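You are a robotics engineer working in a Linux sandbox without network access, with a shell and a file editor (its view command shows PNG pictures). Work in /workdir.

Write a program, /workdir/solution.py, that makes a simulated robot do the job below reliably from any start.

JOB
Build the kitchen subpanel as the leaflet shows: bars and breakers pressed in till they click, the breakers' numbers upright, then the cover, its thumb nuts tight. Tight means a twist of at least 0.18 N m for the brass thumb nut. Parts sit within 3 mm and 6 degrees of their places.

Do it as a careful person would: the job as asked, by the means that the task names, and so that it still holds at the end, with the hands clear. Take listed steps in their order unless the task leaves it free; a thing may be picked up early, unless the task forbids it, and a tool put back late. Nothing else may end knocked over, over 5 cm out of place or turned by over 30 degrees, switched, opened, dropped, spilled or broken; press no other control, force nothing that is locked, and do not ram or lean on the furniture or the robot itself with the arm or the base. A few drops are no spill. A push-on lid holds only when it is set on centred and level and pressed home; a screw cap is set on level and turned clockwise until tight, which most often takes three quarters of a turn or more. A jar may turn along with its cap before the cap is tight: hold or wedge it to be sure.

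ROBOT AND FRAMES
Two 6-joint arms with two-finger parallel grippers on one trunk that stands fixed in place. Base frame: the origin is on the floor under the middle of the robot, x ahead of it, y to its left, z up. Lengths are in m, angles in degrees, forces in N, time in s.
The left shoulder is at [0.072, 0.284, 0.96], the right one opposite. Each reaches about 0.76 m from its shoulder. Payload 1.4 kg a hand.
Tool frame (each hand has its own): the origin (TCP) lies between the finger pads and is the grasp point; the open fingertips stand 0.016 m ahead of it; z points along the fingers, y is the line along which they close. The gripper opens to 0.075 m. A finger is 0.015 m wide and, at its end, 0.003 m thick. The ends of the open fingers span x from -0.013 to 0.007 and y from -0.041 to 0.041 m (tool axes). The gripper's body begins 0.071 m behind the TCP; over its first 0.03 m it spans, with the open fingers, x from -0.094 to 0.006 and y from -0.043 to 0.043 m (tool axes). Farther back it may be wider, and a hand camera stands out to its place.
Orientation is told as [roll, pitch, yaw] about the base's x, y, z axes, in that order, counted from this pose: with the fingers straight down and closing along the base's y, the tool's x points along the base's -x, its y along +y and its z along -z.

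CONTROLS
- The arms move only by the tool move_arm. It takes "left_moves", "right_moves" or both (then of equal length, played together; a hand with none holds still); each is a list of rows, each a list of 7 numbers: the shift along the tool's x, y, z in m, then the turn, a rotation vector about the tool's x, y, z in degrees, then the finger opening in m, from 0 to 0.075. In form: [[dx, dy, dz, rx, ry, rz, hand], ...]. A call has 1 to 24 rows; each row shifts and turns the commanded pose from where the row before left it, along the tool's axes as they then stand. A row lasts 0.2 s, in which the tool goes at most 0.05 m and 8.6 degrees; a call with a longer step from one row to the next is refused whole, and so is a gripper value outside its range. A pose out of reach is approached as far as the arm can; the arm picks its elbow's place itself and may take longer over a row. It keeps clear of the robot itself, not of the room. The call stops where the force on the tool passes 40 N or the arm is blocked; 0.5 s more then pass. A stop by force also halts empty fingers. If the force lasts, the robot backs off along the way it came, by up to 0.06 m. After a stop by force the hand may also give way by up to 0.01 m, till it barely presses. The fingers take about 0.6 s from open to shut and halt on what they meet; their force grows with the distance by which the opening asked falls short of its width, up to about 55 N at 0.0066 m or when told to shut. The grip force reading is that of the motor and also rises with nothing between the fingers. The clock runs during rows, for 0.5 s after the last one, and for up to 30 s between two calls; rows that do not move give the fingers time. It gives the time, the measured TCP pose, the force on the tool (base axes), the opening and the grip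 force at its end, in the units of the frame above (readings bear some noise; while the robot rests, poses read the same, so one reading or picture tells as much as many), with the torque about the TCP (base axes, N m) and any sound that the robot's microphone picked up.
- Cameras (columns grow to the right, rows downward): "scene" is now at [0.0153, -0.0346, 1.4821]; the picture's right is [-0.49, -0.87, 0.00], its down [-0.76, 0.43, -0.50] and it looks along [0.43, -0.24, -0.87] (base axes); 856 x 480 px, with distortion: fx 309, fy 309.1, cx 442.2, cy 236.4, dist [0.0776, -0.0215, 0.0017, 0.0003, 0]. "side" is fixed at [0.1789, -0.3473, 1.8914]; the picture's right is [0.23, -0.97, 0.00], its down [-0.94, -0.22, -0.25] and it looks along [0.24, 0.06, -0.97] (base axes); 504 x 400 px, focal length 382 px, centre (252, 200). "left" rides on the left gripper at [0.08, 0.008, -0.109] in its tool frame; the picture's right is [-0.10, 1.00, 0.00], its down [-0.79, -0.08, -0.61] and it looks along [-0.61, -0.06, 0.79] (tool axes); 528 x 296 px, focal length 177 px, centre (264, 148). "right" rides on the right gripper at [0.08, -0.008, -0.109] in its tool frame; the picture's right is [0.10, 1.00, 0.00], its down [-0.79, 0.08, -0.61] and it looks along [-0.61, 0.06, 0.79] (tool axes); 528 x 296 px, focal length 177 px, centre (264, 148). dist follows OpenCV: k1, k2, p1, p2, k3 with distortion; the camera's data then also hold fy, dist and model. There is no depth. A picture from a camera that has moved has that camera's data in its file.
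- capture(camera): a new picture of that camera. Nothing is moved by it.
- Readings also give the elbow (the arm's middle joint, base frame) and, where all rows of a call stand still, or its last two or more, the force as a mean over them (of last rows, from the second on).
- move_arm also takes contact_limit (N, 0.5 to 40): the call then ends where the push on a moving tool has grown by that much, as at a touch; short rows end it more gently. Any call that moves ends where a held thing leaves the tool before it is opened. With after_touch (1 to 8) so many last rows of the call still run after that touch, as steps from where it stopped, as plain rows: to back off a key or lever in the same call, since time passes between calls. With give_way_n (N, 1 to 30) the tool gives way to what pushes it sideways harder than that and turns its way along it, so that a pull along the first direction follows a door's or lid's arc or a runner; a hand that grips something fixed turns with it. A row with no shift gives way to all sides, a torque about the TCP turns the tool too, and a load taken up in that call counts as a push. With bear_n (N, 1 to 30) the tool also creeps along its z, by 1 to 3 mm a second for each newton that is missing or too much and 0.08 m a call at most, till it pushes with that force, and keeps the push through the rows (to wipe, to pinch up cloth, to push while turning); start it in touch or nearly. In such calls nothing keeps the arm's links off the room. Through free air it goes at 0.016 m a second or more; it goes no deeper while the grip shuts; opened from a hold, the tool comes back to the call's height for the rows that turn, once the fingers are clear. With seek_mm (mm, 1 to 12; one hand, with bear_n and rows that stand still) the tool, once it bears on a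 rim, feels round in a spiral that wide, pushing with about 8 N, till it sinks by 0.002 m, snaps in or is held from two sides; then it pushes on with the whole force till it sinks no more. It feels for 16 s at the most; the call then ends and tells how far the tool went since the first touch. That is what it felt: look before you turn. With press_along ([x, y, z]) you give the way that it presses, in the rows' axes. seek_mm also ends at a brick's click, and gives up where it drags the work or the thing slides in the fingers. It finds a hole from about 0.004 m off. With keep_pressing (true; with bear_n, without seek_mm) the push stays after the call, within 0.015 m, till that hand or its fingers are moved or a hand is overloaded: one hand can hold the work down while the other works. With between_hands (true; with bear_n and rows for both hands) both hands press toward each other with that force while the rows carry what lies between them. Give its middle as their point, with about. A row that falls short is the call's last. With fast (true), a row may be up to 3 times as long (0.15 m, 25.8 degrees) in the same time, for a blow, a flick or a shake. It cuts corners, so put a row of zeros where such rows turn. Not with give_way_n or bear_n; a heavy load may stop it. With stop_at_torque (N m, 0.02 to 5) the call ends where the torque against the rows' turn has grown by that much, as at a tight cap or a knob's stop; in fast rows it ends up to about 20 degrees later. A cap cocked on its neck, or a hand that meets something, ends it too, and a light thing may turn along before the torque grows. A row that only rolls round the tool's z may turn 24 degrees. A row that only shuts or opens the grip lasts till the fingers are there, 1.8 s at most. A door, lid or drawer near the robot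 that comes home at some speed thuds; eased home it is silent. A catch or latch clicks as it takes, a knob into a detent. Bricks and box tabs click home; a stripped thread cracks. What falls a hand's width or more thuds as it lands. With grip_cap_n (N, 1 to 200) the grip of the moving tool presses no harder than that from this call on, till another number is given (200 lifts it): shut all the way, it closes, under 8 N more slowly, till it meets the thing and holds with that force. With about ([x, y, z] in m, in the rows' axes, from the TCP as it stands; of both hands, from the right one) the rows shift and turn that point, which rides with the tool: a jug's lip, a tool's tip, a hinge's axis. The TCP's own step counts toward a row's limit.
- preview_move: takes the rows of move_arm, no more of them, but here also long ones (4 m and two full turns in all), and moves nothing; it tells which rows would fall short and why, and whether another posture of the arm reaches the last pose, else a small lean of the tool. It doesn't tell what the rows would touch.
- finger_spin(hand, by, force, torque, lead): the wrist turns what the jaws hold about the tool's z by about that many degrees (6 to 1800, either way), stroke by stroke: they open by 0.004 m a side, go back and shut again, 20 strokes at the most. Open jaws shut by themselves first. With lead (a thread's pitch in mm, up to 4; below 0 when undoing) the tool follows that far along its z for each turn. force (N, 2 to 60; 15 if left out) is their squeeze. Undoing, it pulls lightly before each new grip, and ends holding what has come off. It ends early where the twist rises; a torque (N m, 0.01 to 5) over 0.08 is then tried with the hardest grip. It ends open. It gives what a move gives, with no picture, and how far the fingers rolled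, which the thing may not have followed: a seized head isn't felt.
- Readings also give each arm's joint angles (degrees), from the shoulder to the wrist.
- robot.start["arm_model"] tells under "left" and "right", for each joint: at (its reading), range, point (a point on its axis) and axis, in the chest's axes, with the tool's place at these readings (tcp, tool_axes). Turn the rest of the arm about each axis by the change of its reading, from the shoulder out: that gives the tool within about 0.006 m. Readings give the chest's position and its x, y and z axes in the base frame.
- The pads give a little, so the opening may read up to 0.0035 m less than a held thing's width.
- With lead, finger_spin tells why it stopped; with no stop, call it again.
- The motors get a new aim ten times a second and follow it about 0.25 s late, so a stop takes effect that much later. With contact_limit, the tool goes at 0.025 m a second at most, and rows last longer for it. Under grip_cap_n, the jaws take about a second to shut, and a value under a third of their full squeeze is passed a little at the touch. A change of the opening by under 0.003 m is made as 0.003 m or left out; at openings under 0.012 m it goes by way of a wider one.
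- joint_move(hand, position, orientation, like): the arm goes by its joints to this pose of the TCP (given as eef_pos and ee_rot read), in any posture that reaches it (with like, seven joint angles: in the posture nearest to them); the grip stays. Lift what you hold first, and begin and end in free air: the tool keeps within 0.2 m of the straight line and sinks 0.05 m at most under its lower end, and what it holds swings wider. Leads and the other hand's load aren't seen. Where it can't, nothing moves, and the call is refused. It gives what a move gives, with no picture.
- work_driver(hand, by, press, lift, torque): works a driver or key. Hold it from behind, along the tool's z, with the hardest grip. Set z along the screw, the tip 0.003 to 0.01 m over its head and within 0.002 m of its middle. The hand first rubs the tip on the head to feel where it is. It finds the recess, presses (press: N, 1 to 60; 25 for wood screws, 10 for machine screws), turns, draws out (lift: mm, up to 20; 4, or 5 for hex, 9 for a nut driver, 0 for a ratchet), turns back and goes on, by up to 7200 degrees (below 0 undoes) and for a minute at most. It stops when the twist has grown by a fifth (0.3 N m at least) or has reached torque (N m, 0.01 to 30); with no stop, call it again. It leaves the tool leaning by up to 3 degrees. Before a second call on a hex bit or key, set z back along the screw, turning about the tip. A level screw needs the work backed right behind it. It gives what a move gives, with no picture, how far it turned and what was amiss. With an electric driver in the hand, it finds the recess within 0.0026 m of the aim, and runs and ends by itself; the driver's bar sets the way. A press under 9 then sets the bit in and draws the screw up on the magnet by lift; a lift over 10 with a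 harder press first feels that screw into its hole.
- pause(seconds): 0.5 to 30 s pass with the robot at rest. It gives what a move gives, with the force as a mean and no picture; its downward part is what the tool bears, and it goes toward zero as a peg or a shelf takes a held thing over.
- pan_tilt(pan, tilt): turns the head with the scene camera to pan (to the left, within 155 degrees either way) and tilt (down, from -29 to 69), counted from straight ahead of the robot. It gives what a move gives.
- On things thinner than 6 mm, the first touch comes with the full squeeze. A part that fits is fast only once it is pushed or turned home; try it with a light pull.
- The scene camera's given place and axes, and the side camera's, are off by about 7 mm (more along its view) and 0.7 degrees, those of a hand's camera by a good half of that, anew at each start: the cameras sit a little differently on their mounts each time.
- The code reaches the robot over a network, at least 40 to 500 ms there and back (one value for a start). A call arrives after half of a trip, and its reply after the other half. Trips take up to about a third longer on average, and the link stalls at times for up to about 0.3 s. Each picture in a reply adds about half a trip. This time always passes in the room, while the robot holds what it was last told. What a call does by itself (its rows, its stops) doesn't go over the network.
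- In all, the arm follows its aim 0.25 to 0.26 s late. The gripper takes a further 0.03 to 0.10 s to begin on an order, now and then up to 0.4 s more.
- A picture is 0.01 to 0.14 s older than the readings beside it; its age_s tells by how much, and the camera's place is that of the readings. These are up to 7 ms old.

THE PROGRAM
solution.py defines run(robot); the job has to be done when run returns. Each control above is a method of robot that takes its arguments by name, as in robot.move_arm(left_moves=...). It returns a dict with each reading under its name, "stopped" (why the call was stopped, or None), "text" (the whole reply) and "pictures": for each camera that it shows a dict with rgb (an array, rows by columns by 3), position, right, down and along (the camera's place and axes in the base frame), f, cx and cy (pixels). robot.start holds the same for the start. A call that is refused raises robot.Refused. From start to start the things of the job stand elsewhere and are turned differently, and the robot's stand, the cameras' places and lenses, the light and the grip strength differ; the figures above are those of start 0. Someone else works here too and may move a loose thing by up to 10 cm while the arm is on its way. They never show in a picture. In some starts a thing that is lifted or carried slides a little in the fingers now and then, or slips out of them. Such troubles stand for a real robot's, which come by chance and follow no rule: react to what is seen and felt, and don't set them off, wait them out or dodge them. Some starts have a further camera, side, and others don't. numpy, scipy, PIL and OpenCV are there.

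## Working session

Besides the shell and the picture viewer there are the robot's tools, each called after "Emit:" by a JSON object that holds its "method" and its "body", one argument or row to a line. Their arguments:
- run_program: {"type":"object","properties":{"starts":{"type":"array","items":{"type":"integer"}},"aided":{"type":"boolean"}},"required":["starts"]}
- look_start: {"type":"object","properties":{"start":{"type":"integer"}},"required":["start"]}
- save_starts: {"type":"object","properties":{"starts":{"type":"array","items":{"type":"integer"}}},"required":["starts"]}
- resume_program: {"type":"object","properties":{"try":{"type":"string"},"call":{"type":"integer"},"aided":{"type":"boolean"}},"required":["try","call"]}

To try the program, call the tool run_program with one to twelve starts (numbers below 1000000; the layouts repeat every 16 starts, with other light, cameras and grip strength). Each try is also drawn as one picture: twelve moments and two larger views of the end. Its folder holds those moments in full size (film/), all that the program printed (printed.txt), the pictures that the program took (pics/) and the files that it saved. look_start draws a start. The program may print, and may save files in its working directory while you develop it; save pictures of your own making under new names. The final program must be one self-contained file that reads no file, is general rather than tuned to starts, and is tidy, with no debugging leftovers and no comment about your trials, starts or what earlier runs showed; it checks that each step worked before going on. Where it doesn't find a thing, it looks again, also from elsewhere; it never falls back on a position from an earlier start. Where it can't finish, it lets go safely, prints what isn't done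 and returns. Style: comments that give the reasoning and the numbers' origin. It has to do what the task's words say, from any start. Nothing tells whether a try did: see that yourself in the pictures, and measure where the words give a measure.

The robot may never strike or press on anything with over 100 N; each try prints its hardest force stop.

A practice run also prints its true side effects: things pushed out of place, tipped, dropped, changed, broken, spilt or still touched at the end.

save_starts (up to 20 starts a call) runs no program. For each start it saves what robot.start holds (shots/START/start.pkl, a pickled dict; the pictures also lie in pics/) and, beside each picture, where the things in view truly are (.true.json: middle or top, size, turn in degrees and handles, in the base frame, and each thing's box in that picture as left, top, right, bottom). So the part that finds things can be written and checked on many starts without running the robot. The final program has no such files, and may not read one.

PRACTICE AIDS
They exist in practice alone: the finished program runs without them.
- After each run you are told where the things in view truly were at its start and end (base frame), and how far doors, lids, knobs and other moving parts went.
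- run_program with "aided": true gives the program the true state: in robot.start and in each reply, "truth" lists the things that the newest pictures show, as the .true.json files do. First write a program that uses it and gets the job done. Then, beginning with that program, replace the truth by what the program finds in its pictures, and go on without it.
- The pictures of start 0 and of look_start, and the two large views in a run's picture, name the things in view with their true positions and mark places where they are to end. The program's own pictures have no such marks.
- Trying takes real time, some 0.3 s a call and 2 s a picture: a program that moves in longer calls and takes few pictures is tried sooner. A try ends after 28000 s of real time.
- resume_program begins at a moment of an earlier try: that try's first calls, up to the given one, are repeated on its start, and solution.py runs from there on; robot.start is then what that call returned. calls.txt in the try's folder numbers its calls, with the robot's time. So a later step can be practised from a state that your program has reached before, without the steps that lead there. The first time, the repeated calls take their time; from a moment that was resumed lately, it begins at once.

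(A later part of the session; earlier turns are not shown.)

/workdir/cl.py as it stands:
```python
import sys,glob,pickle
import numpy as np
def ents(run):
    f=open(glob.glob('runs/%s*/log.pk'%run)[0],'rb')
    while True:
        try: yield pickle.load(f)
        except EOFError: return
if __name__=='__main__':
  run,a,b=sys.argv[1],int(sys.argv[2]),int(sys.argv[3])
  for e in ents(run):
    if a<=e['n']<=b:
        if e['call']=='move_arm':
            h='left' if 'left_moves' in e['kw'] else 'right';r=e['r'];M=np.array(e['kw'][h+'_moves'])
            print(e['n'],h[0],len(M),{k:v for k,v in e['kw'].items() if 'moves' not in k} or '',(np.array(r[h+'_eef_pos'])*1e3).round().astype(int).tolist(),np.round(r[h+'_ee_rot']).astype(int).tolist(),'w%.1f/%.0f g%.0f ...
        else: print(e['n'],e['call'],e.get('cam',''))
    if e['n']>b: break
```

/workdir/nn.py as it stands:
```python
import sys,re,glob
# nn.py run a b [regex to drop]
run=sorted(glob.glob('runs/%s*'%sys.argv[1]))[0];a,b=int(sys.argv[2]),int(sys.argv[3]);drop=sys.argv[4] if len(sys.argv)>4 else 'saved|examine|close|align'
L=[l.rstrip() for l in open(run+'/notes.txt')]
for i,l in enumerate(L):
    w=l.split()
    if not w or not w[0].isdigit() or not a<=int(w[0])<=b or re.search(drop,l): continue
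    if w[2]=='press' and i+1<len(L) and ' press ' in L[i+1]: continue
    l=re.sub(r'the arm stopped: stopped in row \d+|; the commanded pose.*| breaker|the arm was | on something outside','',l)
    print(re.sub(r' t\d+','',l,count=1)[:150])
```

Emit:
{"method": "run_program", "body": {
  "starts": [128,129,130,131,133,134,135,136,140,142,143],
  "aided": true
}}

```text
start 128: the program ran to its end; ended at 2907 s after 1306 calls; force stops 0; side effects: none; picture: runs/047_start128/film.png
truly, at the start (base frame, m): grey subpanel cover middle [0.526, 0.125, 0.74], turned 6.0 degrees; red breaker middle [0.5, -0.372, 0.764], turned 105.0 degrees; blue breaker middle [0.447, -0.464, 0.764], turned -73.0 degrees; white breaker middle [0.373, -0.651, 0.742], turned -12.0 degrees; wide green breaker middle [0.569, -0.47, 0.755], turned 85.0 degrees; red breaker middle [0.338, -0.259, 0.742], turned 161.0 degrees; red breaker middle [0.46, -0.553, 0.764], turned -22.0 degrees; blue breaker middle [0.377, -0.571, 0.764], turned -86.0 degrees; white breaker middle [0.697, -0.538, 0.742], turned -59.0 degrees; blue breaker middle [0.58, -0.593, 0.742], turned 129.0 degrees; short neutral bar middle [0.549, -0.029, 0.737], turned 3.0 degrees; short neutral bar middle [0.423, -0.206, 0.742], turned -86.0 degrees; long brass ground bar middle [0.358, -0.111, 0.737], turned -171.0 degrees; brass thumb nut middle [0.416, -0.062, 0.738], turned -89.0 degrees; brass thumb nut middle [0.362, -0.027, 0.738], turned 17.0 degrees; brass thumb nut middle [0.693, -0.303, 0.738], turned -153.0 degrees
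truly, at the end (base frame, m): grey subpanel cover middle [0.526, 0.125, 0.74], turned 6.0 degrees; red breaker middle [0.55, -0.086, 0.779], turned -90.0 degrees; blue breaker middle [0.55, -0.111, 0.779], turned -90.0 degrees; white breaker middle [0.55, -0.137, 0.779], turned -90.0 degrees; wide green breaker middle [0.55, -0.175, 0.779], turned -90.0 degrees; red breaker middle [0.55, -0.238, 0.779], turned -90.0 degrees; red breaker middle [0.55, -0.213, 0.779], turned -90.0 degrees; blue breaker middle [0.55, -0.263, 0.779], turned -90.0 degrees; white breaker middle [0.55, -0.289, 0.779], turned -89.0 degrees; blue breaker middle [0.55, -0.314, 0.779], turned -90.0 degrees; short neutral bar middle [0.54, -0.029, 0.737], turned 8.0 degrees; short neutral bar middle [0.482, -0.142, 0.766], turned 90.0 degrees; long brass ground bar middle [0.618, -0.2, 0.766], turned 90.0 degrees; brass thumb nut middle [0.416, -0.062, 0.738], turned -89.0 degrees; brass thumb nut middle [0.362, -0.027, 0.738], turned 17.0 degrees; brass thumb nut middle [0.65, -0.39, 0.738], turned -163.0 degrees
703 t1865 2 neutral bar FAILED
1306 t2907 end 1 latched 11

start 129: the program ran to its end; ended at 3671 s after 1811 calls; force stops 0; side effects: none; picture: runs/047_start129/film.png
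truly, at the start (base frame, m): grey subpanel cover middle [0.517, 0.306, 0.74], turned 0.0 degrees; red breaker middle [0.501, -0.222, 0.742], turned 66.0 degrees; blue breaker middle [0.47, -0.399, 0.742], turned -66.0 degrees; white breaker middle [0.616, -0.375, 0.742], turned 147.0 degrees; wide green breaker middle [0.716, -0.079, 0.755], turned -20.0 degrees; red breaker middle [0.321, -0.164, 0.742], turned -18.0 degrees; red breaker middle [0.391, -0.27, 0.742], turned 93.0 degrees; blue breaker middle [0.38, -0.335, 0.764], turned -88.0 degrees; white breaker middle [0.355, -0.399, 0.742], turned -54.0 degrees; blue breaker middle [0.669, -0.238, 0.742], turned -77.0 degrees; short neutral bar middle [0.351, 0.073, 0.737], turned -62.0 degrees; short neutral bar middle [0.425, -0.002, 0.737], turned 92.0 degrees; long brass ground bar middle [0.416, 0.106, 0.737], turned 82.0 degrees; brass thumb nut middle [0.32, 0.188, 0.738], turned -46.0 degrees; brass thumb nut middle [0.379, -0.026, 0.738], turned 85.0 degrees; brass thumb nut middle [0.418, -0.167, 0.738], turned -94.0 degrees
truly, at the end (base frame, m): grey subpanel cover middle [0.551, -0.001, 0.802], turned -90.0 degrees; red breaker middle [0.55, -0.013, 0.779], turned -90.0 degrees; blue breaker middle [0.55, -0.064, 0.779], turned -89.0 degrees; white breaker middle [0.55, -0.089, 0.779], turned -90.0 degrees; wide green breaker middle [0.55, 0.025, 0.779], turned -89.0 degrees; red breaker middle [0.55, 0.114, 0.779], turned -90.0 degrees; red breaker middle [0.55, -0.038, 0.779], turned -90.0 degrees; blue breaker middle [0.55, 0.089, 0.779], turned -90.0 degrees; white breaker middle [0.55, 0.063, 0.779], turned -90.0 degrees; blue breaker middle [0.55, -0.115, 0.779], turned -90.0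 degrees; short neutral bar middle [0.482, 0.058, 0.766], turned 90.0 degrees; short neutral bar middle [0.482, -0.058, 0.766], turned -90.0 degrees; long brass ground bar middle [0.618, 0.0, 0.766], turned 90.0 degrees; brass thumb nut middle [0.468, -0.132, 0.801], turned -86.0 degrees; brass thumb nut middle [0.468, 0.132, 0.801], turned 108.0 degrees; brass thumb nut middle [0.632, -0.132, 0.801], turned 23.0 degrees
1811 t3671 end 0 latched 12

start 130: the program ran to its end; ended at 3573 s after 1650 calls; force stops 0; side effects: none; picture: runs/047_start130/film.png
truly, at the start (base frame, m): grey subpanel cover middle [0.529, 0.315, 0.74], turned 11.0 degrees; red breaker middle [0.688, -0.309, 0.742], turned 147.0 degrees; blue breaker middle [0.639, -0.459, 0.742], turned -14.0 degrees; white breaker middle [0.475, -0.263, 0.742], turned -18.0 degrees; wide green breaker middle [0.509, -0.374, 0.755], turned -156.0 degrees; red breaker middle [0.403, -0.205, 0.742], turned -18.0 degrees; red breaker middle [0.664, -0.192, 0.742], turned 117.0 degrees; blue breaker middle [0.574, -0.239, 0.742], turned -176.0 degrees; white breaker middle [0.347, -0.299, 0.742], turned -69.0 degrees; blue breaker middle [0.394, -0.469, 0.742], turned 84.0 degrees; short neutral bar middle [0.423, 0.13, 0.742], turned -95.0 degrees; short neutral bar middle [0.4, 0.034, 0.742], turned -55.0 degrees; long brass ground bar middle [0.403, -0.091, 0.742], turned -93.0 degrees; brass thumb nut middle [0.36, 0.139, 0.738], turned 156.0 degrees; brass thumb nut middle [0.351, -0.052, 0.738], turned -157.0 degrees; brass thumb nut middle [0.331, 0.082, 0.738], turned 110.0 degrees
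truly, at the end (base frame, m): grey subpanel cover middle [0.551, -0.001, 0.802], turned -90.0 degrees; red breaker middle [0.55, -0.013, 0.779], turned -90.0 degrees; blue breaker middle [0.55, -0.064, 0.779], turned -90.0 degrees; white breaker middle [0.55, 0.063, 0.779], turned -90.0 degrees; wide green breaker middle [0.55, 0.025, 0.779], turned -90.0 degrees; red breaker middle [0.55, 0.114, 0.779], turned -89.0 degrees; red breaker middle [0.55, -0.038, 0.779], turned -90.0 degrees; blue breaker middle [0.55, 0.089, 0.779], turned -89.0 degrees; white breaker middle [0.55, -0.089, 0.779], turned -89.0 degrees; blue breaker middle [0.55, -0.115, 0.779], turned -90.0 degrees; short neutral bar middle [0.482, -0.058, 0.766], turned 90.0 degrees; short neutral bar middle [0.482, 0.058, 0.766], turned -90.0 degrees; long brass ground bar middle [0.618, 0.0, 0.766], turned -90.0 degrees; brass thumb nut middle [0.632, 0.132, 0.801], turned -158.0 degrees; brass thumb nut middle [0.632, -0.132, 0.801], turned -48.0 degrees; brass thumb nut middle [0.468, 0.132, 0.801], turned 176.0 degrees
1650 t3573 end 0 latched 12

start 131: the program ran to its end; ended at 3534 s after 2126 calls; force stops 0; side effects: subpanel cover is still touched; picture: runs/047_start131/film.png
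truly, at the start (base frame, m): grey subpanel cover middle [0.455, 0.233, 0.74], turned 178.0 degrees; red breaker middle [0.576, -0.412, 0.764], turned -93.0 degrees; blue breaker middle [0.622, -0.527, 0.742], turned 156.0 degrees; white breaker middle [0.363, -0.487, 0.742], turned 93.0 degrees; wide green breaker middle [0.575, -0.33, 0.755], turned 82.0 degrees; red breaker middle [0.35, -0.355, 0.742], turned 126.0 degrees; red breaker middle [0.685, -0.408, 0.742], turned -18.0 degrees; blue breaker middle [0.439, -0.473, 0.742], turned -177.0 degrees; white breaker middle [0.465, -0.359, 0.742], turned -41.0 degrees; blue breaker middle [0.497, -0.531, 0.742], turned -87.0 degrees; short neutral bar middle [0.735, -0.094, 0.737], turned 103.0 degrees; short neutral bar middle [0.381, 0.004, 0.737], turned 43.0 degrees; long brass ground bar middle [0.383, -0.25, 0.737], turned 26.0 degrees; brass thumb nut middle [0.567, 0.094, 0.738], turned -10.0 degrees; brass thumb nut middle [0.423, 0.096, 0.738], turned -92.0 degrees; brass thumb nut middle [0.395, -0.169, 0.738], turned 64.0 degrees
truly, at the end (base frame, m): grey subpanel cover middle [0.17, -0.478, 1.042], turned -64.0 degrees; red breaker middle [0.564, 0.033, 0.788], turned -90.0 degrees; blue breaker middle [0.55, -0.214, 0.78], turned -89.0 degrees; white breaker middle [0.55, -0.189, 0.78], turned -89.0 degrees; wide green breaker middle [0.55, -0.075, 0.78], turned -90.0 degrees; red breaker middle [0.55, -0.113, 0.78], turned -90.0 degrees; red breaker middle [0.55, -0.138, 0.78], turned -89.0 degrees; blue breaker middle [0.55, -0.011, 0.78], turned -90.0 degrees; white breaker middle [0.55, -0.037, 0.78], turned -90.0 degrees; blue breaker middle [0.55, -0.163, 0.78], turned -89.0 degrees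; short neutral bar middle [0.482, -0.158, 0.766], turned 90.0 degrees; short neutral bar middle [0.482, -0.042, 0.766], turned 90.0 degrees; long brass ground bar middle [0.618, -0.1, 0.766], turned 90.0 degrees; brass thumb nut middle [0.567, 0.094, 0.738], turned -10.0 degrees; brass thumb nut middle [0.327, 0.078, 0.738], turned -96.0 degrees; brass thumb nut middle [0.395, -0.169, 0.738], turned 64.0 degrees
2117 t3523 12 cover FAILED
2126 t3534 end 1 latched 3

start 133: the program ran to its end; ended at 3984 s after 1946 calls; force stops 0; side effects: none; picture: runs/047_start133/film.png
truly, at the start (base frame, m): grey subpanel cover middle [0.566, 0.296, 0.74], turned -13.0 degrees; red breaker middle [0.733, -0.074, 0.742], turned 0.0 degrees; blue breaker middle [0.517, -0.42, 0.742], turned -79.0 degrees; white breaker middle [0.72, -0.357, 0.742], turned -124.0 degrees; wide green breaker middle [0.378, -0.209, 0.755], turned 73.0 degrees; red breaker middle [0.432, -0.447, 0.764], turned 12.0 degrees; red breaker middle [0.375, -0.419, 0.742], turned -85.0 degrees; blue breaker middle [0.472, -0.312, 0.742], turned 81.0 degrees; white breaker middle [0.616, -0.304, 0.742], turned -127.0 degrees; blue breaker middle [0.717, -0.204, 0.742], turned 136.0 degrees; short neutral bar middle [0.385, 0.091, 0.742], turned -94.0 degrees; short neutral bar middle [0.423, 0.058, 0.737], turned 91.0 degrees; long brass ground bar middle [0.4, -0.068, 0.742], turned -81.0 degrees; brass thumb nut middle [0.347, 0.059, 0.738], turned -92.0 degrees; brass thumb nut middle [0.551, -0.214, 0.738], turned 80.0 degrees; brass thumb nut middle [0.351, -0.05, 0.738], turned -92.0 degrees
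truly, at the end (base frame, m): grey subpanel cover middle [0.55, -0.001, 0.802], turned -90.0 degrees; red breaker middle [0.55, -0.038, 0.779], turned -90.0 degrees; blue breaker middle [0.55, -0.115, 0.779], turned -90.0 degrees; white breaker middle [0.55, 0.063, 0.779], turned -90.0 degrees; wide green breaker middle [0.55, 0.025, 0.779], turned -90.0 degrees; red breaker middle [0.55, 0.114, 0.779], turned -90.0 degrees; red breaker middle [0.55, -0.013, 0.779], turned -91.0 degrees; blue breaker middle [0.55, -0.064, 0.779], turned -90.0 degrees; white breaker middle [0.55, -0.089, 0.779], turned -90.0 degrees; blue breaker middle [0.55, 0.089, 0.779], turned -90.0 degrees; short neutral bar middle [0.482, 0.058, 0.766], turned -89.0 degrees; short neutral bar middle [0.482, -0.058, 0.766], turned -90.0 degrees; long brass ground bar middle [0.618, 0.0, 0.766], turned -90.0 degrees; brass thumb nut middle [0.632, 0.132, 0.801], turned -64.0 degrees; brass thumb nut middle [0.468, -0.132, 0.801], turned 84.0 degrees; brass thumb nut middle [0.632, -0.132, 0.801], turned -146.0 degrees
1946 t3984 end 0 latched 12

start 134: the program ran to its end; ended at 3470 s after 1654 calls; force stops 0; side effects: none; picture: runs/047_start134/film.png
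truly, at the start (base frame, m): grey subpanel cover middle [0.577, 0.307, 0.74], turned 1.0 degrees; red breaker middle [0.708, -0.412, 0.742], turned 43.0 degrees; blue breaker middle [0.585, -0.341, 0.764], turned -94.0 degrees; white breaker middle [0.699, -0.173, 0.742], turned -86.0 degrees; wide green breaker middle [0.582, -0.225, 0.755], turned -179.0 degrees; red breaker middle [0.357, -0.287, 0.742], turned 88.0 degrees; red breaker middle [0.455, -0.31, 0.764], turned -101.0 degrees; blue breaker middle [0.462, -0.225, 0.742], turned -97.0 degrees; white breaker middle [0.473, -0.404, 0.742], turned 65.0 degrees; blue breaker middle [0.729, -0.295, 0.742], turned -174.0 degrees; short neutral bar middle [0.398, 0.106, 0.742], turned -92.0 degrees; short neutral bar middle [0.393, -0.064, 0.737], turned 11.0 degrees; long brass ground bar middle [0.383, -0.16, 0.737], turned -160.0 degrees; brass thumb nut middle [0.386, 0.22, 0.738], turned 86.0 degrees; brass thumb nut middle [0.341, 0.081, 0.738], turned 81.0 degrees; brass thumb nut middle [0.512, -0.169, 0.738], turned -156.0 degrees
truly, at the end (base frame, m): grey subpanel cover middle [0.551, -0.001, 0.802], turned -90.0 degrees; red breaker middle [0.55, -0.038, 0.779], turned -90.0 degrees; blue breaker middle [0.55, 0.089, 0.779], turned -90.0 degrees; white breaker middle [0.55, -0.089, 0.779], turned -90.0 degrees; wide green breaker middle [0.55, 0.025, 0.779], turned -90.0 degrees; red breaker middle [0.55, -0.013, 0.779], turned -90.0 degrees; red breaker middle [0.55, 0.114, 0.779], turned -90.0 degrees; blue breaker middle [0.55, -0.064, 0.779], turned -90.0 degrees; white breaker middle [0.55, 0.063, 0.779], turned -90.0 degrees; blue breaker middle [0.55, -0.115, 0.779], turned -90.0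 degrees; short neutral bar middle [0.482, 0.058, 0.766], turned -90.0 degrees; short neutral bar middle [0.482, -0.058, 0.766], turned -90.0 degrees; long brass ground bar middle [0.618, 0.0, 0.766], turned 90.0 degrees; brass thumb nut middle [0.468, 0.132, 0.801], turned 112.0 degrees; brass thumb nut middle [0.632, 0.132, 0.801], turned 121.0 degrees; brass thumb nut middle [0.468, -0.132, 0.801], turned -172.0 degrees
1654 t3470 end 0 latched 12

start 135: the program ran to its end; ended at 2476 s after 1367 calls; force stops 0; side effects: none; picture: runs/047_start135/film.png
truly, at the start (base frame, m): grey subpanel cover middle [0.472, 0.41, 0.74], turned -2.0 degrees; red breaker middle [0.489, -0.331, 0.764], turned -1.0 degrees; blue breaker middle [0.354, -0.328, 0.742], turned -25.0 degrees; white breaker middle [0.695, -0.29, 0.742], turned -68.0 degrees; wide green breaker middle [0.568, -0.1, 0.764], turned -100.0 degrees; red breaker middle [0.441, -0.33, 0.742], turned 136.0 degrees; red breaker middle [0.478, -0.166, 0.764], turned -83.0 degrees; blue breaker middle [0.427, -0.23, 0.742], turned -94.0 degrees; white breaker middle [0.584, -0.327, 0.742], turned 85.0 degrees; blue breaker middle [0.687, -0.177, 0.742], turned 79.0 degrees; short neutral bar middle [0.425, 0.093, 0.737], turned -92.0 degrees; short neutral bar middle [0.697, -0.081, 0.737], turned 8.0 degrees; long brass ground bar middle [0.446, -0.092, 0.737], turned 167.0 degrees; brass thumb nut middle [0.343, 0.008, 0.738], turned -58.0 degrees; brass thumb nut middle [0.366, 0.081, 0.738], turned -78.0 degrees; brass thumb nut middle [0.341, -0.173, 0.738], turned 22.0 degrees
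truly, at the end (base frame, m): grey subpanel cover middle [0.472, 0.41, 0.74], turned -2.0 degrees; red breaker middle [0.55, 0.214, 0.779], turned -90.0 degrees; blue breaker middle [0.55, 0.036, 0.779], turned -90.0 degrees; white breaker middle [0.55, 0.011, 0.779], turned -90.0 degrees; wide green breaker middle [0.55, 0.125, 0.779], turned -90.0 degrees; red breaker middle [0.55, 0.062, 0.779], turned -90.0 degrees; red breaker middle [0.55, 0.087, 0.779], turned -90.0 degrees; blue breaker middle [0.55, 0.189, 0.779], turned -89.0 degrees; white breaker middle [0.55, 0.163, 0.779], turned -89.0 degrees; blue breaker middle [0.55, -0.015, 0.779], turned -90.0 degrees; short neutral bar middle [0.482, 0.158, 0.766], turned 90.0 degrees; short neutral bar middle [0.646, -0.136, 0.737], turned 23.0 degrees; long brass ground bar middle [0.618, 0.1, 0.766], turned -90.0 degrees; brass thumb nut middle [0.343, 0.008, 0.738], turned -58.0 degrees; brass thumb nut middle [0.366, 0.081, 0.738], turned -78.0 degrees; brass thumb nut middle [0.341, -0.173, 0.738], turned 22.0 degrees
374 t706 2 neutral bar FAILED
1367 t2476 end 1 latched 11

start 136: the program ran to its end; ended at 4887 s after 1470 calls; force stops 1, the hardest at 40 N; side effects: none; picture: runs/047_start136/film.png
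truly, at the start (base frame, m): grey subpanel cover middle [0.586, 0.248, 0.74], turned 12.0 degrees; red breaker middle [0.75, -0.429, 0.742], turned -86.0 degrees; blue breaker middle [0.532, -0.474, 0.742], turned 1.0 degrees; white breaker middle [0.466, -0.152, 0.742], turned -167.0 degrees; wide green breaker middle [0.748, -0.295, 0.755], turned -81.0 degrees; red breaker middle [0.388, -0.239, 0.742], turned -38.0 degrees; red breaker middle [0.633, -0.399, 0.742], turned 112.0 degrees; blue breaker middle [0.423, -0.492, 0.742], turned 144.0 degrees; white breaker middle [0.52, -0.271, 0.742], turned -64.0 degrees; blue breaker middle [0.637, -0.279, 0.742], turned -59.0 degrees; short neutral bar middle [0.411, -0.053, 0.737], turned 85.0 degrees; short neutral bar middle [0.757, -0.113, 0.737], turned -71.0 degrees; long brass ground bar middle [0.413, 0.053, 0.737], turned -102.0 degrees; brass thumb nut middle [0.401, -0.174, 0.738], turned -22.0 degrees; brass thumb nut middle [0.38, 0.192, 0.738], turned 88.0 degrees; brass thumb nut middle [0.479, -0.022, 0.738], turned -47.0 degrees
truly, at the end (base frame, m): grey subpanel cover middle [0.586, 0.248, 0.74], turned 12.0 degrees; red breaker middle [0.75, -0.429, 0.742], turned -86.0 degrees; blue breaker middle [0.532, -0.474, 0.742], turned 1.0 degrees; white breaker middle [0.466, -0.152, 0.742], turned -167.0 degrees; wide green breaker middle [0.503, -0.374, 0.755], turned -33.0 degrees; red breaker middle [0.388, -0.239, 0.742], turned -38.0 degrees; red breaker middle [0.622, -0.526, 0.742], turned 95.0 degrees; blue breaker middle [0.423, -0.492, 0.742], turned 144.0 degrees; white breaker middle [0.52, -0.271, 0.742], turned -64.0 degrees; blue breaker middle [0.631, -0.276, 0.742], turned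 -62.0 degrees; short neutral bar middle [0.635, -0.042, 0.756], turned -90.0 degrees; short neutral bar middle [0.754, -0.33, 0.737], turned -4.0 degrees; long brass ground bar middle [0.668, -0.05, 0.766], turned 90.0 degrees; brass thumb nut middle [0.401, -0.174, 0.738], turned -22.0 degrees; brass thumb nut middle [0.38, 0.192, 0.738], turned 88.0 degrees; brass thumb nut middle [0.479, -0.022, 0.738], turned -47.0 degrees
1470 t4887 TIME

start 140: the program ran to its end; ended at 3015 s after 1585 calls; force stops 0; side effects: none; picture: runs/047_start140/film.png
truly, at the start (base frame, m): grey subpanel cover middle [0.493, 0.314, 0.74], turned 1.0 degrees; red breaker middle [0.501, -0.294, 0.742], turned -111.0 degrees; blue breaker middle [0.383, -0.263, 0.764], turned -91.0 degrees; white breaker middle [0.489, -0.21, 0.742], turned -164.0 degrees; wide green breaker middle [0.685, -0.214, 0.755], turned 123.0 degrees; red breaker middle [0.38, -0.22, 0.764], turned -92.0 degrees; red breaker middle [0.311, -0.377, 0.742], turned -176.0 degrees; blue breaker middle [0.486, -0.414, 0.742], turned 26.0 degrees; white breaker middle [0.632, -0.44, 0.742], turned -54.0 degrees; blue breaker middle [0.384, -0.339, 0.742], turned -24.0 degrees; short neutral bar middle [0.391, 0.161, 0.737], turned 167.0 degrees; short neutral bar middle [0.412, -0.004, 0.742], turned -108.0 degrees; long brass ground bar middle [0.345, -0.021, 0.737], turned 64.0 degrees; brass thumb nut middle [0.364, 0.065, 0.738], turned -123.0 degrees; brass thumb nut middle [0.335, -0.168, 0.738], turned 171.0 degrees; brass thumb nut middle [0.318, 0.141, 0.738], turned 97.0 degrees
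truly, at the end (base frame, m): grey subpanel cover middle [0.55, 0.001, 0.802], turned -90.0 degrees; red breaker middle [0.55, -0.038, 0.779], turned -89.0 degrees; blue breaker middle [0.55, 0.089, 0.779], turned -89.0 degrees; white breaker middle [0.55, -0.089, 0.779], turned -90.0 degrees; wide green breaker middle [0.55, 0.025, 0.779], turned -90.0 degrees; red breaker middle [0.55, 0.114, 0.779], turned -90.0 degrees; red breaker middle [0.55, -0.013, 0.779], turned -90.0 degrees; blue breaker middle [0.55, -0.064, 0.779], turned -90.0 degrees; white breaker middle [0.55, 0.063, 0.779], turned -90.0 degrees; blue breaker middle [0.55, -0.115, 0.779], turned -90.0 degrees; short neutral bar middle [0.482, -0.058, 0.766], turned -91.0 degrees; short neutral bar middle [0.482, 0.058, 0.766], turned -90.0 degrees; long brass ground bar middle [0.618, 0.0, 0.766], turned 90.0 degrees; brass thumb nut middle [0.632, -0.132, 0.801], turned -128.0 degrees; brass thumb nut middle [0.468, 0.132, 0.801], turned -150.0 degrees; brass thumb nut middle [0.632, 0.132, 0.801], turned -37.0 degrees
1585 t3015 end 0 latched 12

start 142: the program ran to its end; ended at 3968 s after 1850 calls; force stops 0; side effects: none; picture: runs/047_start142/film.png
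truly, at the start (base frame, m): grey subpanel cover middle [0.535, 0.357, 0.74], turned -1.0 degrees; red breaker middle [0.58, -0.203, 0.742], turned -164.0 degrees; blue breaker middle [0.367, -0.354, 0.742], turned 178.0 degrees; white breaker middle [0.433, -0.363, 0.764], turned -38.0 degrees; wide green breaker middle [0.697, -0.216, 0.755], turned 125.0 degrees; red breaker middle [0.466, -0.255, 0.742], turned 155.0 degrees; red breaker middle [0.646, -0.34, 0.742], turned -114.0 degrees; blue breaker middle [0.369, -0.207, 0.742], turned -7.0 degrees; white breaker middle [0.39, 0.026, 0.742], turned -60.0 degrees; blue breaker middle [0.517, -0.365, 0.742], turned 176.0 degrees; short neutral bar middle [0.426, 0.206, 0.737], turned 171.0 degrees; short neutral bar middle [0.47, 0.072, 0.742], turned -89.0 degrees; long brass ground bar middle [0.469, -0.047, 0.737], turned -72.0 degrees; brass thumb nut middle [0.434, 0.142, 0.738], turned -166.0 degrees; brass thumb nut middle [0.388, 0.084, 0.738], turned 29.0 degrees; brass thumb nut middle [0.46, -0.156, 0.738], turned 64.0 degrees
truly, at the end (base frame, m): grey subpanel cover middle [0.601, 0.049, 0.802], turned -90.0 degrees; red breaker middle [0.6, 0.037, 0.779], turned -90.0 degrees; blue breaker middle [0.6, -0.065, 0.779], turned -90.0 degrees; white breaker middle [0.6, 0.113, 0.779], turned -90.0 degrees; wide green breaker middle [0.6, 0.075, 0.779], turned -90.0 degrees; red breaker middle [0.6, 0.164, 0.779], turned -90.0 degrees; red breaker middle [0.6, 0.012, 0.779], turned -90.0 degrees; blue breaker middle [0.6, 0.139, 0.779], turned -90.0 degrees; white breaker middle [0.6, -0.039, 0.779], turned -90.0 degrees; blue breaker middle [0.6, -0.014, 0.779], turned -90.0 degrees;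 short neutral bar middle [0.532, -0.008, 0.766], turned 90.0 degrees; short neutral bar middle [0.532, 0.108, 0.766], turned -90.0 degrees; long brass ground bar middle [0.668, 0.05, 0.766], turned -90.0 degrees; brass thumb nut middle [0.682, -0.082, 0.801], turned -163.0 degrees; brass thumb nut middle [0.682, 0.182, 0.801], turned 8.0 degrees; brass thumb nut middle [0.518, 0.182, 0.801], turned -10.0 degrees
1850 t3968 end 0 latched 12

start 143: the program ran to its end; ended at 3230 s after 1546 calls; force stops 0; side effects: none; picture: runs/047_start143/film.png
truly, at the start (base frame, m): grey subpanel cover middle [0.582, 0.294, 0.74], turned 8.0 degrees; red breaker middle [0.704, -0.425, 0.742], turned 110.0 degrees; blue breaker middle [0.48, -0.352, 0.742], turned -61.0 degrees; white breaker middle [0.539, -0.223, 0.742], turned 109.0 degrees; wide green breaker middle [0.668, -0.215, 0.755], turned -157.0 degrees; red breaker middle [0.383, -0.177, 0.742], turned -5.0 degrees; red breaker middle [0.582, -0.346, 0.742], turned 171.0 degrees; blue breaker middle [0.368, -0.284, 0.742], turned -3.0 degrees; white breaker middle [0.392, -0.483, 0.742], turned 49.0 degrees; blue breaker middle [0.686, -0.322, 0.742], turned 176.0 degrees; short neutral bar middle [0.413, 0.103, 0.742], turned -87.0 degrees; short neutral bar middle [0.426, 0.017, 0.742], turned -91.0 degrees; long brass ground bar middle [0.332, -0.037, 0.737], turned 85.0 degrees; brass thumb nut middle [0.368, 0.131, 0.738], turned -152.0 degrees; brass thumb nut middle [0.339, 0.186, 0.738], turned -59.0 degrees; brass thumb nut middle [0.391, -0.058, 0.738], turned -131.0 degrees
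truly, at the end (base frame, m): grey subpanel cover middle [0.551, -0.001, 0.802], turned -90.0 degrees; red breaker middle [0.55, -0.038, 0.779], turned -90.0 degrees; blue breaker middle [0.55, 0.089, 0.779], turned -90.0 degrees; white breaker middle [0.55, -0.089, 0.779], turned -90.0 degrees; wide green breaker middle [0.55, 0.025, 0.779], turned -90.0 degrees; red breaker middle [0.55, 0.114, 0.779], turned -90.0 degrees; red breaker middle [0.55, -0.013, 0.779], turned -90.0 degrees; blue breaker middle [0.55, -0.064, 0.779], turned -90.0 degrees; white breaker middle [0.55, 0.063, 0.779], turned -90.0 degrees; blue breaker middle [0.55, -0.115, 0.779], turned -91.0 degrees; short neutral bar middle [0.482, 0.058, 0.766], turned -90.0 degrees; short neutral bar middle [0.482, -0.058, 0.766], turned -90.0 degrees; long brass ground bar middle [0.618, 0.0, 0.766], turned 90.0 degrees; brass thumb nut middle [0.632, -0.132, 0.801], turned -176.0 degrees; brass thumb nut middle [0.468, -0.132, 0.801], turned -98.0 degrees; brass thumb nut middle [0.632, 0.132, 0.801], turned 114.0 degrees
1546 t3230 end 0 latched 12
```

```bash
cd /workdir; for s in 128 131 135 136; do python ev.py 047_start$s | cut -c1-2600; done
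```

```text
047_start128 43:GRSrz0/0Srz30/60Erx60/60E dx2 91:rake[144-103][-58-105] d 122:GRElx40/50Urx10/19U dx2 151:!stopped in row 4 (left hand): th d 161:GRElx40/50Urx10/19U dx3 202:GRUrx10/19U P21* 246:NEUry35/35Urx10/10U 294:NEUrx10/10U 340:NESrz30/60Erx50/40Urx0/0U 349:NESry45/45Srz40/50Erx50/40Urx0/0U 358:NEUry35/35Urx10/10U 405:NEErx50/40Urx0/0U 450:NEErx50/40Urx10/10U 496:NESlz40/50Erx40/50Urx10/10U 543:NEErx0/0Erx50/40Urx10/10U 552:NEUrx40/40Urx10/10U 555:replan 555:NEUry30/30Urx10/10U d P24* 611:NESly45/45Srz40/50Elx40/50Urx0/0U 623:!fingers missed 625:NESly45/45Srz40/50Elx40/50Urx0/0U 628:replan 628:NOMOVEx4 703:FAILED 703:GRSrz50/40Ery50/40Ury20/20U dx3 P23* 782:REUrx0/0Ury30/30U dx2 P28 838:NOTFAST P23* 850:REUry20/20U P15* 897:RESrz50/40Ery40/50Ury20/20U dx2 P15* 970:BLUry20/20U P23* 1015:BLUry20/20U P24* 1057:drag 1068:BLSrz50/50Srx50/40Ury20/20U dx4 P15* 1172:WHSrx50/40Ury20/20U d P14* 1231:drag 1241:WHSrx50/40Ury20/20U d P15* 1306:end 

047_start131 41:GRSrz30/60Erx40/55E d 69:rake[1845][-34-238] d 107:GRErx40/55E 115:rake[196-120][-63-169] d 149:GRErx60/34U P9* 198:NESlz30/60Elx40/50Urx10/11U dx2 P15* 280:REUry30/30Ury40/50Erz60/69E dx2 329:rake[198-177][-47-77] d 376:GRSrz50/40E d 395:NESrz50/40Erx50/40Urx0/0U dx2 P24* 487:GREry45/45Ury30/30U dx3 P23* 574:REEry40/50Uly30/30U 577:replan 577:REEry47/0Ery50/40Uly30/30U dx4 P21* 667:RESrx20/20Srx50/40Ury20/20U dx2 P24* 747:dragx2 772:RESrx50/40Ury20/20U d P14* 835:BLSrx0/0Srx30/60Ury30/30U dx2 P21* 920:BLSrx20/20Srx30/60Ury20/20U dx2 P23* 1006:dragx2 1021:BLSrz10/10Srx50/40Ury20/20U dx3 P15* 1108:WHSrx50/40Ury30/30U d P14* 1172:WHSrx30/60Ury20/20U d P24* 1235:THUry25/25U 1238:replan 1238:COUlx0/0Urx30/30Urx20/20U d 1269:!stopped in row 24 (right hand):  1273:!right hand out of reach, approac d 1287:COUrx45/45Urx15/15U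 dx5 1437:!cover doesn't find its studs d 1448:COUrx15/15U dx3 s d 1555:!cover doesn't find its studs d 1567:COUrx5/5Urx20/20U dx5 1712:!cover doesn't find its studs d 1725:COUrx5/5U dx4 1844:!cover doesn't find its studs d 1858:COUrx25/25U dx4 1982:!cover doesn't find its studs d 1996:COUrx5/5U d 2035:!right hand out of reach, approacx42 2117:FAILED 2126:end 

047_start135 41:GRUry30/30U d 62:GRSrz0/0Srz20/73E d 95:rake[147-181][-132-72] d 128:GRSrz20/70Elx60/36U d P10* 189:NESry65/25Ulx0/0U d P15* 274:drag 276:!left hand out of reach, approachx50 374:FAILED 374:GRUry30/30Uly20/20U dx2 P24* 434:REUry0/0Uly20/20U dx3 P24* 536:REUrx10/10Uly30/30U d P14* 609:RESrz10/10Srx50/40Uly30/30U 613:replan 613:drag 625:RESrz0/0Srx50/40Uly30/30U dx2 P22* 734:BLSrx30/60Uly20/20U d P15* 811:BLSrz0/0Srx30/60Uly30/30U dx2 P14* 918:drag 930:BLSrz50/50Srx50/40Ury30/30U dx5 P22* 1047:WHSrz50/50Srx30/60Uly20/20U dx2 P23* 1156:drag 1170:WHSrz50/50Srx50/40Ury40/40U dx2 P13* 1271:MEND P27 1285:MEND P27 1302:MEND P27 1321:MEND P28 1334:MEND P28 1350:MEND P21* 1367:end 

047_start136 45:GRSrz40/50Erx50/65E d 72:rake[157-64][-31-84] d 101:drag 112:GRSrz50/50S d 131:GRErx40/55E 139:rake[155-120][-26-148] d 172:GRErz20/62U 185:rake[168-208][-50-109] d 218:GRErx60/38U 221:replan 221:GRErx30/30Erx70/31U 230:!stopped in row 4 (right hand): t 238:GRSrz40/50Erx70/31U 241:replan 241:drag 252:GRSrz30/60Erx70/31U d P12* 310:NESrz10/10Sry50/40Ulx20/20U dx2 376:!stopped in row 6 (left hand): th 381:NOTFAST 381:NEUly21/20Ulx20/20U 384:replan 384:NESly22/25Ulx20/20U 387:replan 387:NOMOVE 423:NEUrx20/20Ux2 517:NEErx50/40Ulx20/20U 564:NEUrx20/21U 611:NEErx40/50Ulx20/20U 614:replan 614:NEErz10/10Erx50/40Ulx20/20U 661:NEUrx20/21U 708:NESrz10/10Sry50/40Ulx20/20U 755:NEUrx20/20Ux2 849:NEErx50/40Ulx20/20Ux2 943:NEErx40/50Ulx20/20U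 990:NEUrx20/21Ux2 1084:NEErz10/10Erx60/30U 1131:NEUrx20/20U 1178:NEErx40/50Ulx20/20U 1225:NEUrx20/20U 1272:NEErx50/40Ulx20/20U 1319:NEErx60/30Ulx20/20U 1366:NEErz10/10Erx60/30U 1413:NEErx60/30Ulx20/20U 1460:NEUrx20/21U 
```

```bash
cd /workdir; python nn.py 047_start128 240 352 'watch|worked|press|landed|seated|down|raked|saved' | cut -c1-220 | head -50; echo; python nn.py 047_start135 270 285 'saved' | cut -c1-200 | head; python cl.py 047_start135 270 282 | cut -c1-200
```

```text
246 next neutral bar 4.2 0.8
246 plan neutral bar U[409 -212]-ry35/35-U-rx10/10-U
249 examine neutral bar [0.38 1.03 0.92 0.53 0.87 0.11 0.16 0.92 1.02 0.89 0.91 0.83 0.61 0.82 0.78] [0.48 0.05 0.04 0.07 0.13 0.45 0.38 0.07 0.06 0.0
249 examine neutral bar [0.38 0.48 0.91 0.96 0.13 0.17 0.90 1.05 1.08 0.96] [0.48 0.07 0.06 0.08 0.45 0.38 0.06 0.09 0.07 0.06] [3921] 3 False [-42 1 
249 grope neutral bar 0.58 False [-127 -5 1 2 -4 7] T[0.5 -0.8 -1.1]
255 grope neutral bar 0.68 False [-187 -10 53 -170 47 10] T[61.5 2.7 -29.5]
255 find neutral bar False 8 [-160 -13 7 -6 -90 -6]
274 grope neutral bar 0.69 False [-187 -9 53 172 -47 -12] T[61.7 3.1 -29.4]
274 find neutral bar False 8 [-158 -15 7 -125 5 125]
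294 grope neutral bar 0.61 False [-184 -15 32 81 -24 131] T[47.9 15.0 -25.5]
294 find neutral bar False 8 [-156 -2 0 0 0 119]
294 next neutral bar 2.0 0.0
294 plan neutral bar U[381 -207]-rx10/10-U
297 examine neutral bar [1.01 0.98 1.09 1.09 0.94 0.89 0.87 0.94 0.97 1.10 1.15 1.02 1.15 0.73 0.71] [0.11 0.07 0.07 0.06 0.09 0.11 0.10 0.06 0.08 0.1
297 examine neutral bar [1.01 0.92 1.09 0.88 0.89 0.87 0.97 0.86 1.11 1.14] [0.11 0.08 0.07 0.13 0.11 0.10 0.08 0.04 0.05 0.08] [1722] 9 False [7 26 7
297 grope neutral bar 0.38 False [-189 -22 29 12 39 -30] T[55.5 20.5 -26.2]
303 grope neutral bar 0.51 False [-182 -16 32 22 79 -24] T[44.3 16.5 -22.0]
303 find neutral bar False 8 [-160 -15 7 -124 8 124]
322 grope neutral bar 0.51 False [-197 -7 37 24 101 -27] T[59.8 6.7 -22.6]
322 find neutral bar False 8 [-160 -12 7 -4 -90 -4]
340 grope neutral bar 0.51 False [-182 -14 43 136 -37 75] T[46.7 14.3 -24.8]
340 find neutral bar False 8 [-160 -12 7 -4 -90 -4]
340 next neutral bar 6.1 0.1
340 plan neutral bar S[365 -216]-rz30/60-E-rx50/40-U-rx0/0-U
343 examine neutral bar [1.42 1.43 1.09 1.39 1.39 1.14 1.74 1.46 1.42 1.06 1.71 1.33] [0.08 0.08 0.09 0.12 0.04 0.05 0.07 0.10 0.16 0.11 0.16 0.20] [1
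343 examine neutral bar [1.41 1.16 1.07 1.43 1.59 1.38 1.14 1.40 0.89 1.45 0.98 1.49] [0.08 0.09 0.08 0.11 0.08 0.04 0.05 0.13 0.09 0.08 0.11 0.13] [1
343 grope neutral bar 0.58 False [-180 -13 28 81 -30 133] T[43.9 12.5 -21.4]
349 find neutral bar True 4 [-107 -17 7 124 6 -124]
349 next neutral bar 9.7 1.2
349 plan neutral bar S[417 -224]-ry45/45-S-rz40/50-E-rx50/40-U-rx0/0-U
352 examine neutral bar [0.26 1.00 0.99 0.67 0.41 0.27 1.01 1.08 0.85 0.94 0.77 0.75] [0.19 0.08 0.06 0.08 0.24 0.30 0.04 0.09 0.07 0.06 0.12 0.06] [3
352 examine neutral bar [0.26 0.48 0.89 0.97 0.82 0.41 0.26 1.02 0.81 0.82] [0.19 0.12 0.07 0.05 0.05 0.24 0.30 0.07 0.06 0.08] [3924] 2 False [-7 15 
352 grope neutral bar 0.49 False [-108 -14 19 3 -63 4] T[-8.4 8.6 -12.2]

271 landed [-1.1 1.3 0.1 -0.6 0.2 2.1]
272 press 15.0 [3 -2 -25] [-0.2 -0.7] [15 15 15 15 15] None snap
274 pull blue 2.1 0 0
274 drag blue 0.4 right [686 -188] [39 -23]
276 SETBACK neutral bar left hand out of reach, approached as far as the arm can
278 SETBACK neutral bar left hand out of reach, approached as far as the arm can
280 SETBACK neutral bar left hand out of reach, approached as far as the arm can
282 SETBACK neutral bar left hand out of reach, approached as far as the arm can
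284 SETBACK neutral bar left hand out of reach, approached as far as the arm can
270 l 3  [482, 164, 793] [1, -15, 18] w8.1/8 g0 F [-5, 1, 1]  
271 l 4  [481, 164, 792] [1, -15, 18] w8.1/8 g0 F [0, 0, 5]  
272 l 20  [481, 164, 791] [1, -14, 18] w8.1/8 g0 F [-3, 1, 7] snap 
273 l 1  [482, 164, 792] [1, -14, 18] w8.1/8 g0 F [3, 0, 2]  
274 l 2  [481, 162, 816] [1, -14, 18] w8.1/8 g0 F [-1, 0, -1]  
275 r 1  [150, -479, 1040] [3, -6, -65] w0.0/0 g39 F [0, 0, 0]  
276 l 17  [149, 474, 1054] [-1, -7, 66] w8.1/8 g0 F [2, 2, 3]  
277 l 1  [149, 473, 1054] [-1, -7, 66] w8.1/8 g0 F [1, 1, 1]  
278 l 4  [149, 473, 1054] [-1, -7, 66] w8.1/8 g0 F [0, 2, 0]  
279 l 1  [149, 473, 1054] [-1, -7, 66] w8.1/8 g0 F [1, 2, 1]  
280 l 4  [149, 472, 1054] [-1, -7, 66] w8.1/8 g0 F [1, 1, 2]  
281 l 1  [149, 472, 1054] [-1, -7, 66] w8.1/8 g0 F [1, 0, 1]  
282 l 4  [149, 472, 1054] [-1, -7, 66] w8.1/8 g0 F [1, 1, 0]  
```

```bash
cd /workdir; python nn.py 047_start131 1232 1300 'saved' | cut -c1-200 | head -50; python cl.py 047_start131 1255 1290 | cut -c1-200
```

```text
1233 press 23.7 [5 -0 -63] [-0.1 -0.5] [24 24 24 24 24] None snap
1235 next thumb nut 1.6 0.0
1235 plan thumb nut U[428 99]-ry25/25-U
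1238 examine thumb nut [-1.38] [0.06] [538] 0 False [0 -2 0 0 0 0] lead 0.25
1238 examine thumb nut [-1.38 1.60 1.61] [0.06 0.78 0.79] [838] 2 True [-95 23 0 0 0 -25] lead 0.25
1238 close located 1223 0.59 [0.1 -1.8 -0.8] [-0.4 0.3 0.5]
1238 replan [-95.3 23.1 0.0 0.0 0.0 5.1] 0.0
1238 next cover 8.2 0.0
1238 plan cover U[461 235]-lx0/0-U-rx30/30-U-rx20/20-U
1242 examine cover [1.73 1.73 1.73] [0.82 0.83 0.80] [25074] 1 True [-1 -0 0 0 0 -0] lead 0.25
1242 close located 779 0.68 [-1.1 1.8 -0.9] [-1.4 -1.1 1.9]
1246 gripped [0.8 -1.7 0.1 0.4 0.2 -0.1] w 11.7 of 11.0, open 31 [0 0 24]
1247 carry to 0 0.0
1249 watch [4.1 1.1 32.2 0.7 -0.4 0.2] held 0.82 [-0.4 -0.2 -0.4 0.2 -0.1 -0.3]  172 0.57 T[-0.0 0.2 -0.9]
1254 down [-1.3 0.7 1.0 0.1 -0.3 -0.2] [-1.5 0.9 0.8 0.2 -0.2 -0.2] [-1.0 0.9 1.0 0.1 -0.3 -0.2]
1261 examine cover [1.60 1.60] [0.62 0.60] [26091] 0 True [-1 0 0 0 0 -0] lead 0.25
1261 close located 160 0.62 [0.8 -0.2 2.5] [0.5 -0.0 2.6]
1267 gripped [1.4 -0.6 1.4 -0.2 -0.3 0.3] w 11.8 of 11.0, open 31 [0 0 24]
1268 carry to 0 0.0
1269 SETBACK cover stopped in row 24 (right hand): blocked
1271 carry to 0 1.8
1273 SETBACK cover right hand out of reach, approached as far as the arm can
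1275 carry to 0 1.8
1277 watch [8.0 -0.4 30.9 -0.6 -8.2 -0.5] held 0.87 [2.7 -0.3 1.7 0.1 -7.5 -0.1]  148 0.61 T[1.8 -2.2 -6.5]
1285 down [2.7 2.4 5.6 0.5 0.0 -0.6] [2.1 2.3 5.6 0.4 0.3 -0.6] [2.2 0.3 7.2 0.3 0.2 -0.7]
1287 next cover 5.1 0.0
1287 plan cover U[372 235]-rx45/45-U-rx15/15-U
1290 examine cover [1.40 1.41] [0.75 0.75] [22509] 0 True [1 2 0 0 0 -0] lead 0.25
1290 close located 1829 0.49 [0.5 -9.1 -1.6] [-0.9 1.6 1.5]
1296 gripped [1.1 -0.7 0.6 0.2 0.2 -0.5] w 11.8 of 11.0, open 31 [0 0 24]
1297 carry to 0 0.0
1300 watch [-12.9 13.2 8.5 3.1 1.1 -0.7] held 0.73 [-1.6 0.0 -0.6 -0.0 1.6 0.2]  435 0.55 T[-1.5 0.1 0.8]
1255 l 1  [361, 275, 753] [1, 3, 1] w26.7/27 g0 F [-1, 0, 0]  
1256 l 5  [365, 275, 809] [0, 2, 1] w26.7/27 g0 F [-1, 0, -1]  
1257 r 1  [140, -482, 1036] [0, -6, -62] w31.0/31 g0 F [1, -2, 1]  
1258 l 11  [139, 478, 1034] [1, -5, 66] w26.7/27 g0 F [1, 0, -2]  
1259 r 24  [527, -126, 905] [-12, 19, 112] w31.0/31 g0 F [1, 0, 0]  
1260 r 10  [349, 196, 799] [4, 30, -175] w31.0/31 g0 F [-2, -9, 2]  
1261 capture right
1262 r 1  [348, 196, 799] [3, 30, -175] w31.0/31 g0 F [-2, -6, 0]  
1263 r 3  [366, 196, 778] [3, 29, -175] w31.0/31 g0 F [-3, -8, 2]  
1264 r 3  [368, 199, 757] [2, 29, -176] w31.0/31 g0 F [1, 6, 0]  
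1265 r 2  [366, 193, 754] [4, 28, -175] w31.0/31 g0 F [-2, -5, 1]  
1266 r 2  [369, 196, 755] [3, 29, -176] w31.0/31 g0 F [-3, -8, 3]  
1267 r 1  [369, 196, 754] [3, 28, -176] w11.8/0 g52 F [-1, -8, 1]  
1268 r 2  [364, 187, 764] [6, 26, -175] w11.8/0 g52 F [-2, -6, -4]  
1269 r 24  [558, -126, 937] [-1, -31, 52] w11.8/0 g52 F [0, 2, 0] pop row 24 (right hand): the arm was blocked; the commanded pos
1270 r 1  [558, -126, 937] [-2, -31, 52] w11.8/0 g52 F [-1, 0, -2]  
1271 r 4  [542, -135, 952] [1, -25, 50] w11.8/0 g52 F [1, -1, -4]  
1272 r 24  [462, 21, 864] [-3, 26, 151] w11.8/0 g52 F [-3, -5, -4]  
1273 r 7  [377, 178, 830] [6, 29, -174] w11.8/0 g52 F [-2, -4, -4]  
1274 r 1  [377, 178, 830] [6, 29, -174] w11.8/0 g52 F [-2, -4, -3]  
1275 r 4  [375, 176, 861] [8, 28, -174] w11.8/0 g52 F [2, 5, -6]  
1276 r 4  [376, 195, 780] [4, 30, -175] w11.8/0 g52 F [2, 4, -3]  
1277 capture right
1278 r 2  [374, 201, 757] [2, 23, -176] w11.8/0 g52 F [-3, -6, -3]  
1279 r 2  [376, 197, 757] [2, 22, -176] w11.8/0 g52 F [3, 7, -5]  
1280 r 3  [375, 195, 756] [2, 22, -176] w11.8/0 g52 F [0, -2, -3]  
1281 r 3  [375, 196, 756] [2, 22, -176] w11.8/0 g52 F [1, 6, -3]  
1282 r 3  [376, 196, 756] [2, 22, -176] w11.8/0 g52 F [1, 4, -2]  
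1283 r 3  [376, 196, 755] [2, 22, -176] w11.8/0 g52 F [0, 2, 0]  
1284 r 3  [375, 196, 755] [2, 21, -176] w11.8/0 g52 F [-2, -4, -2]  
1285 r 1  [375, 194, 756] [2, 22, -176] w11.8/0 g52 F [2, 8, -5]  
1286 r 1  [380, 200, 769] [1, 23, -177] w26.9/27 g0 F [1, 5, -2]  
1287 r 4  [370, 203, 843] [-2, 25, -178] w26.8/27 g0 F [2, 6, -1]  
1288 r 1  [370, 202, 843] [-2, 25, -178] w30.8/31 g0 F [2, 4, -1]  
1289 r 24  [344, 189, 812] [-5, -45, 6] w30.8/31 g0 F [1, 5, 0]  
1290 capture right
```

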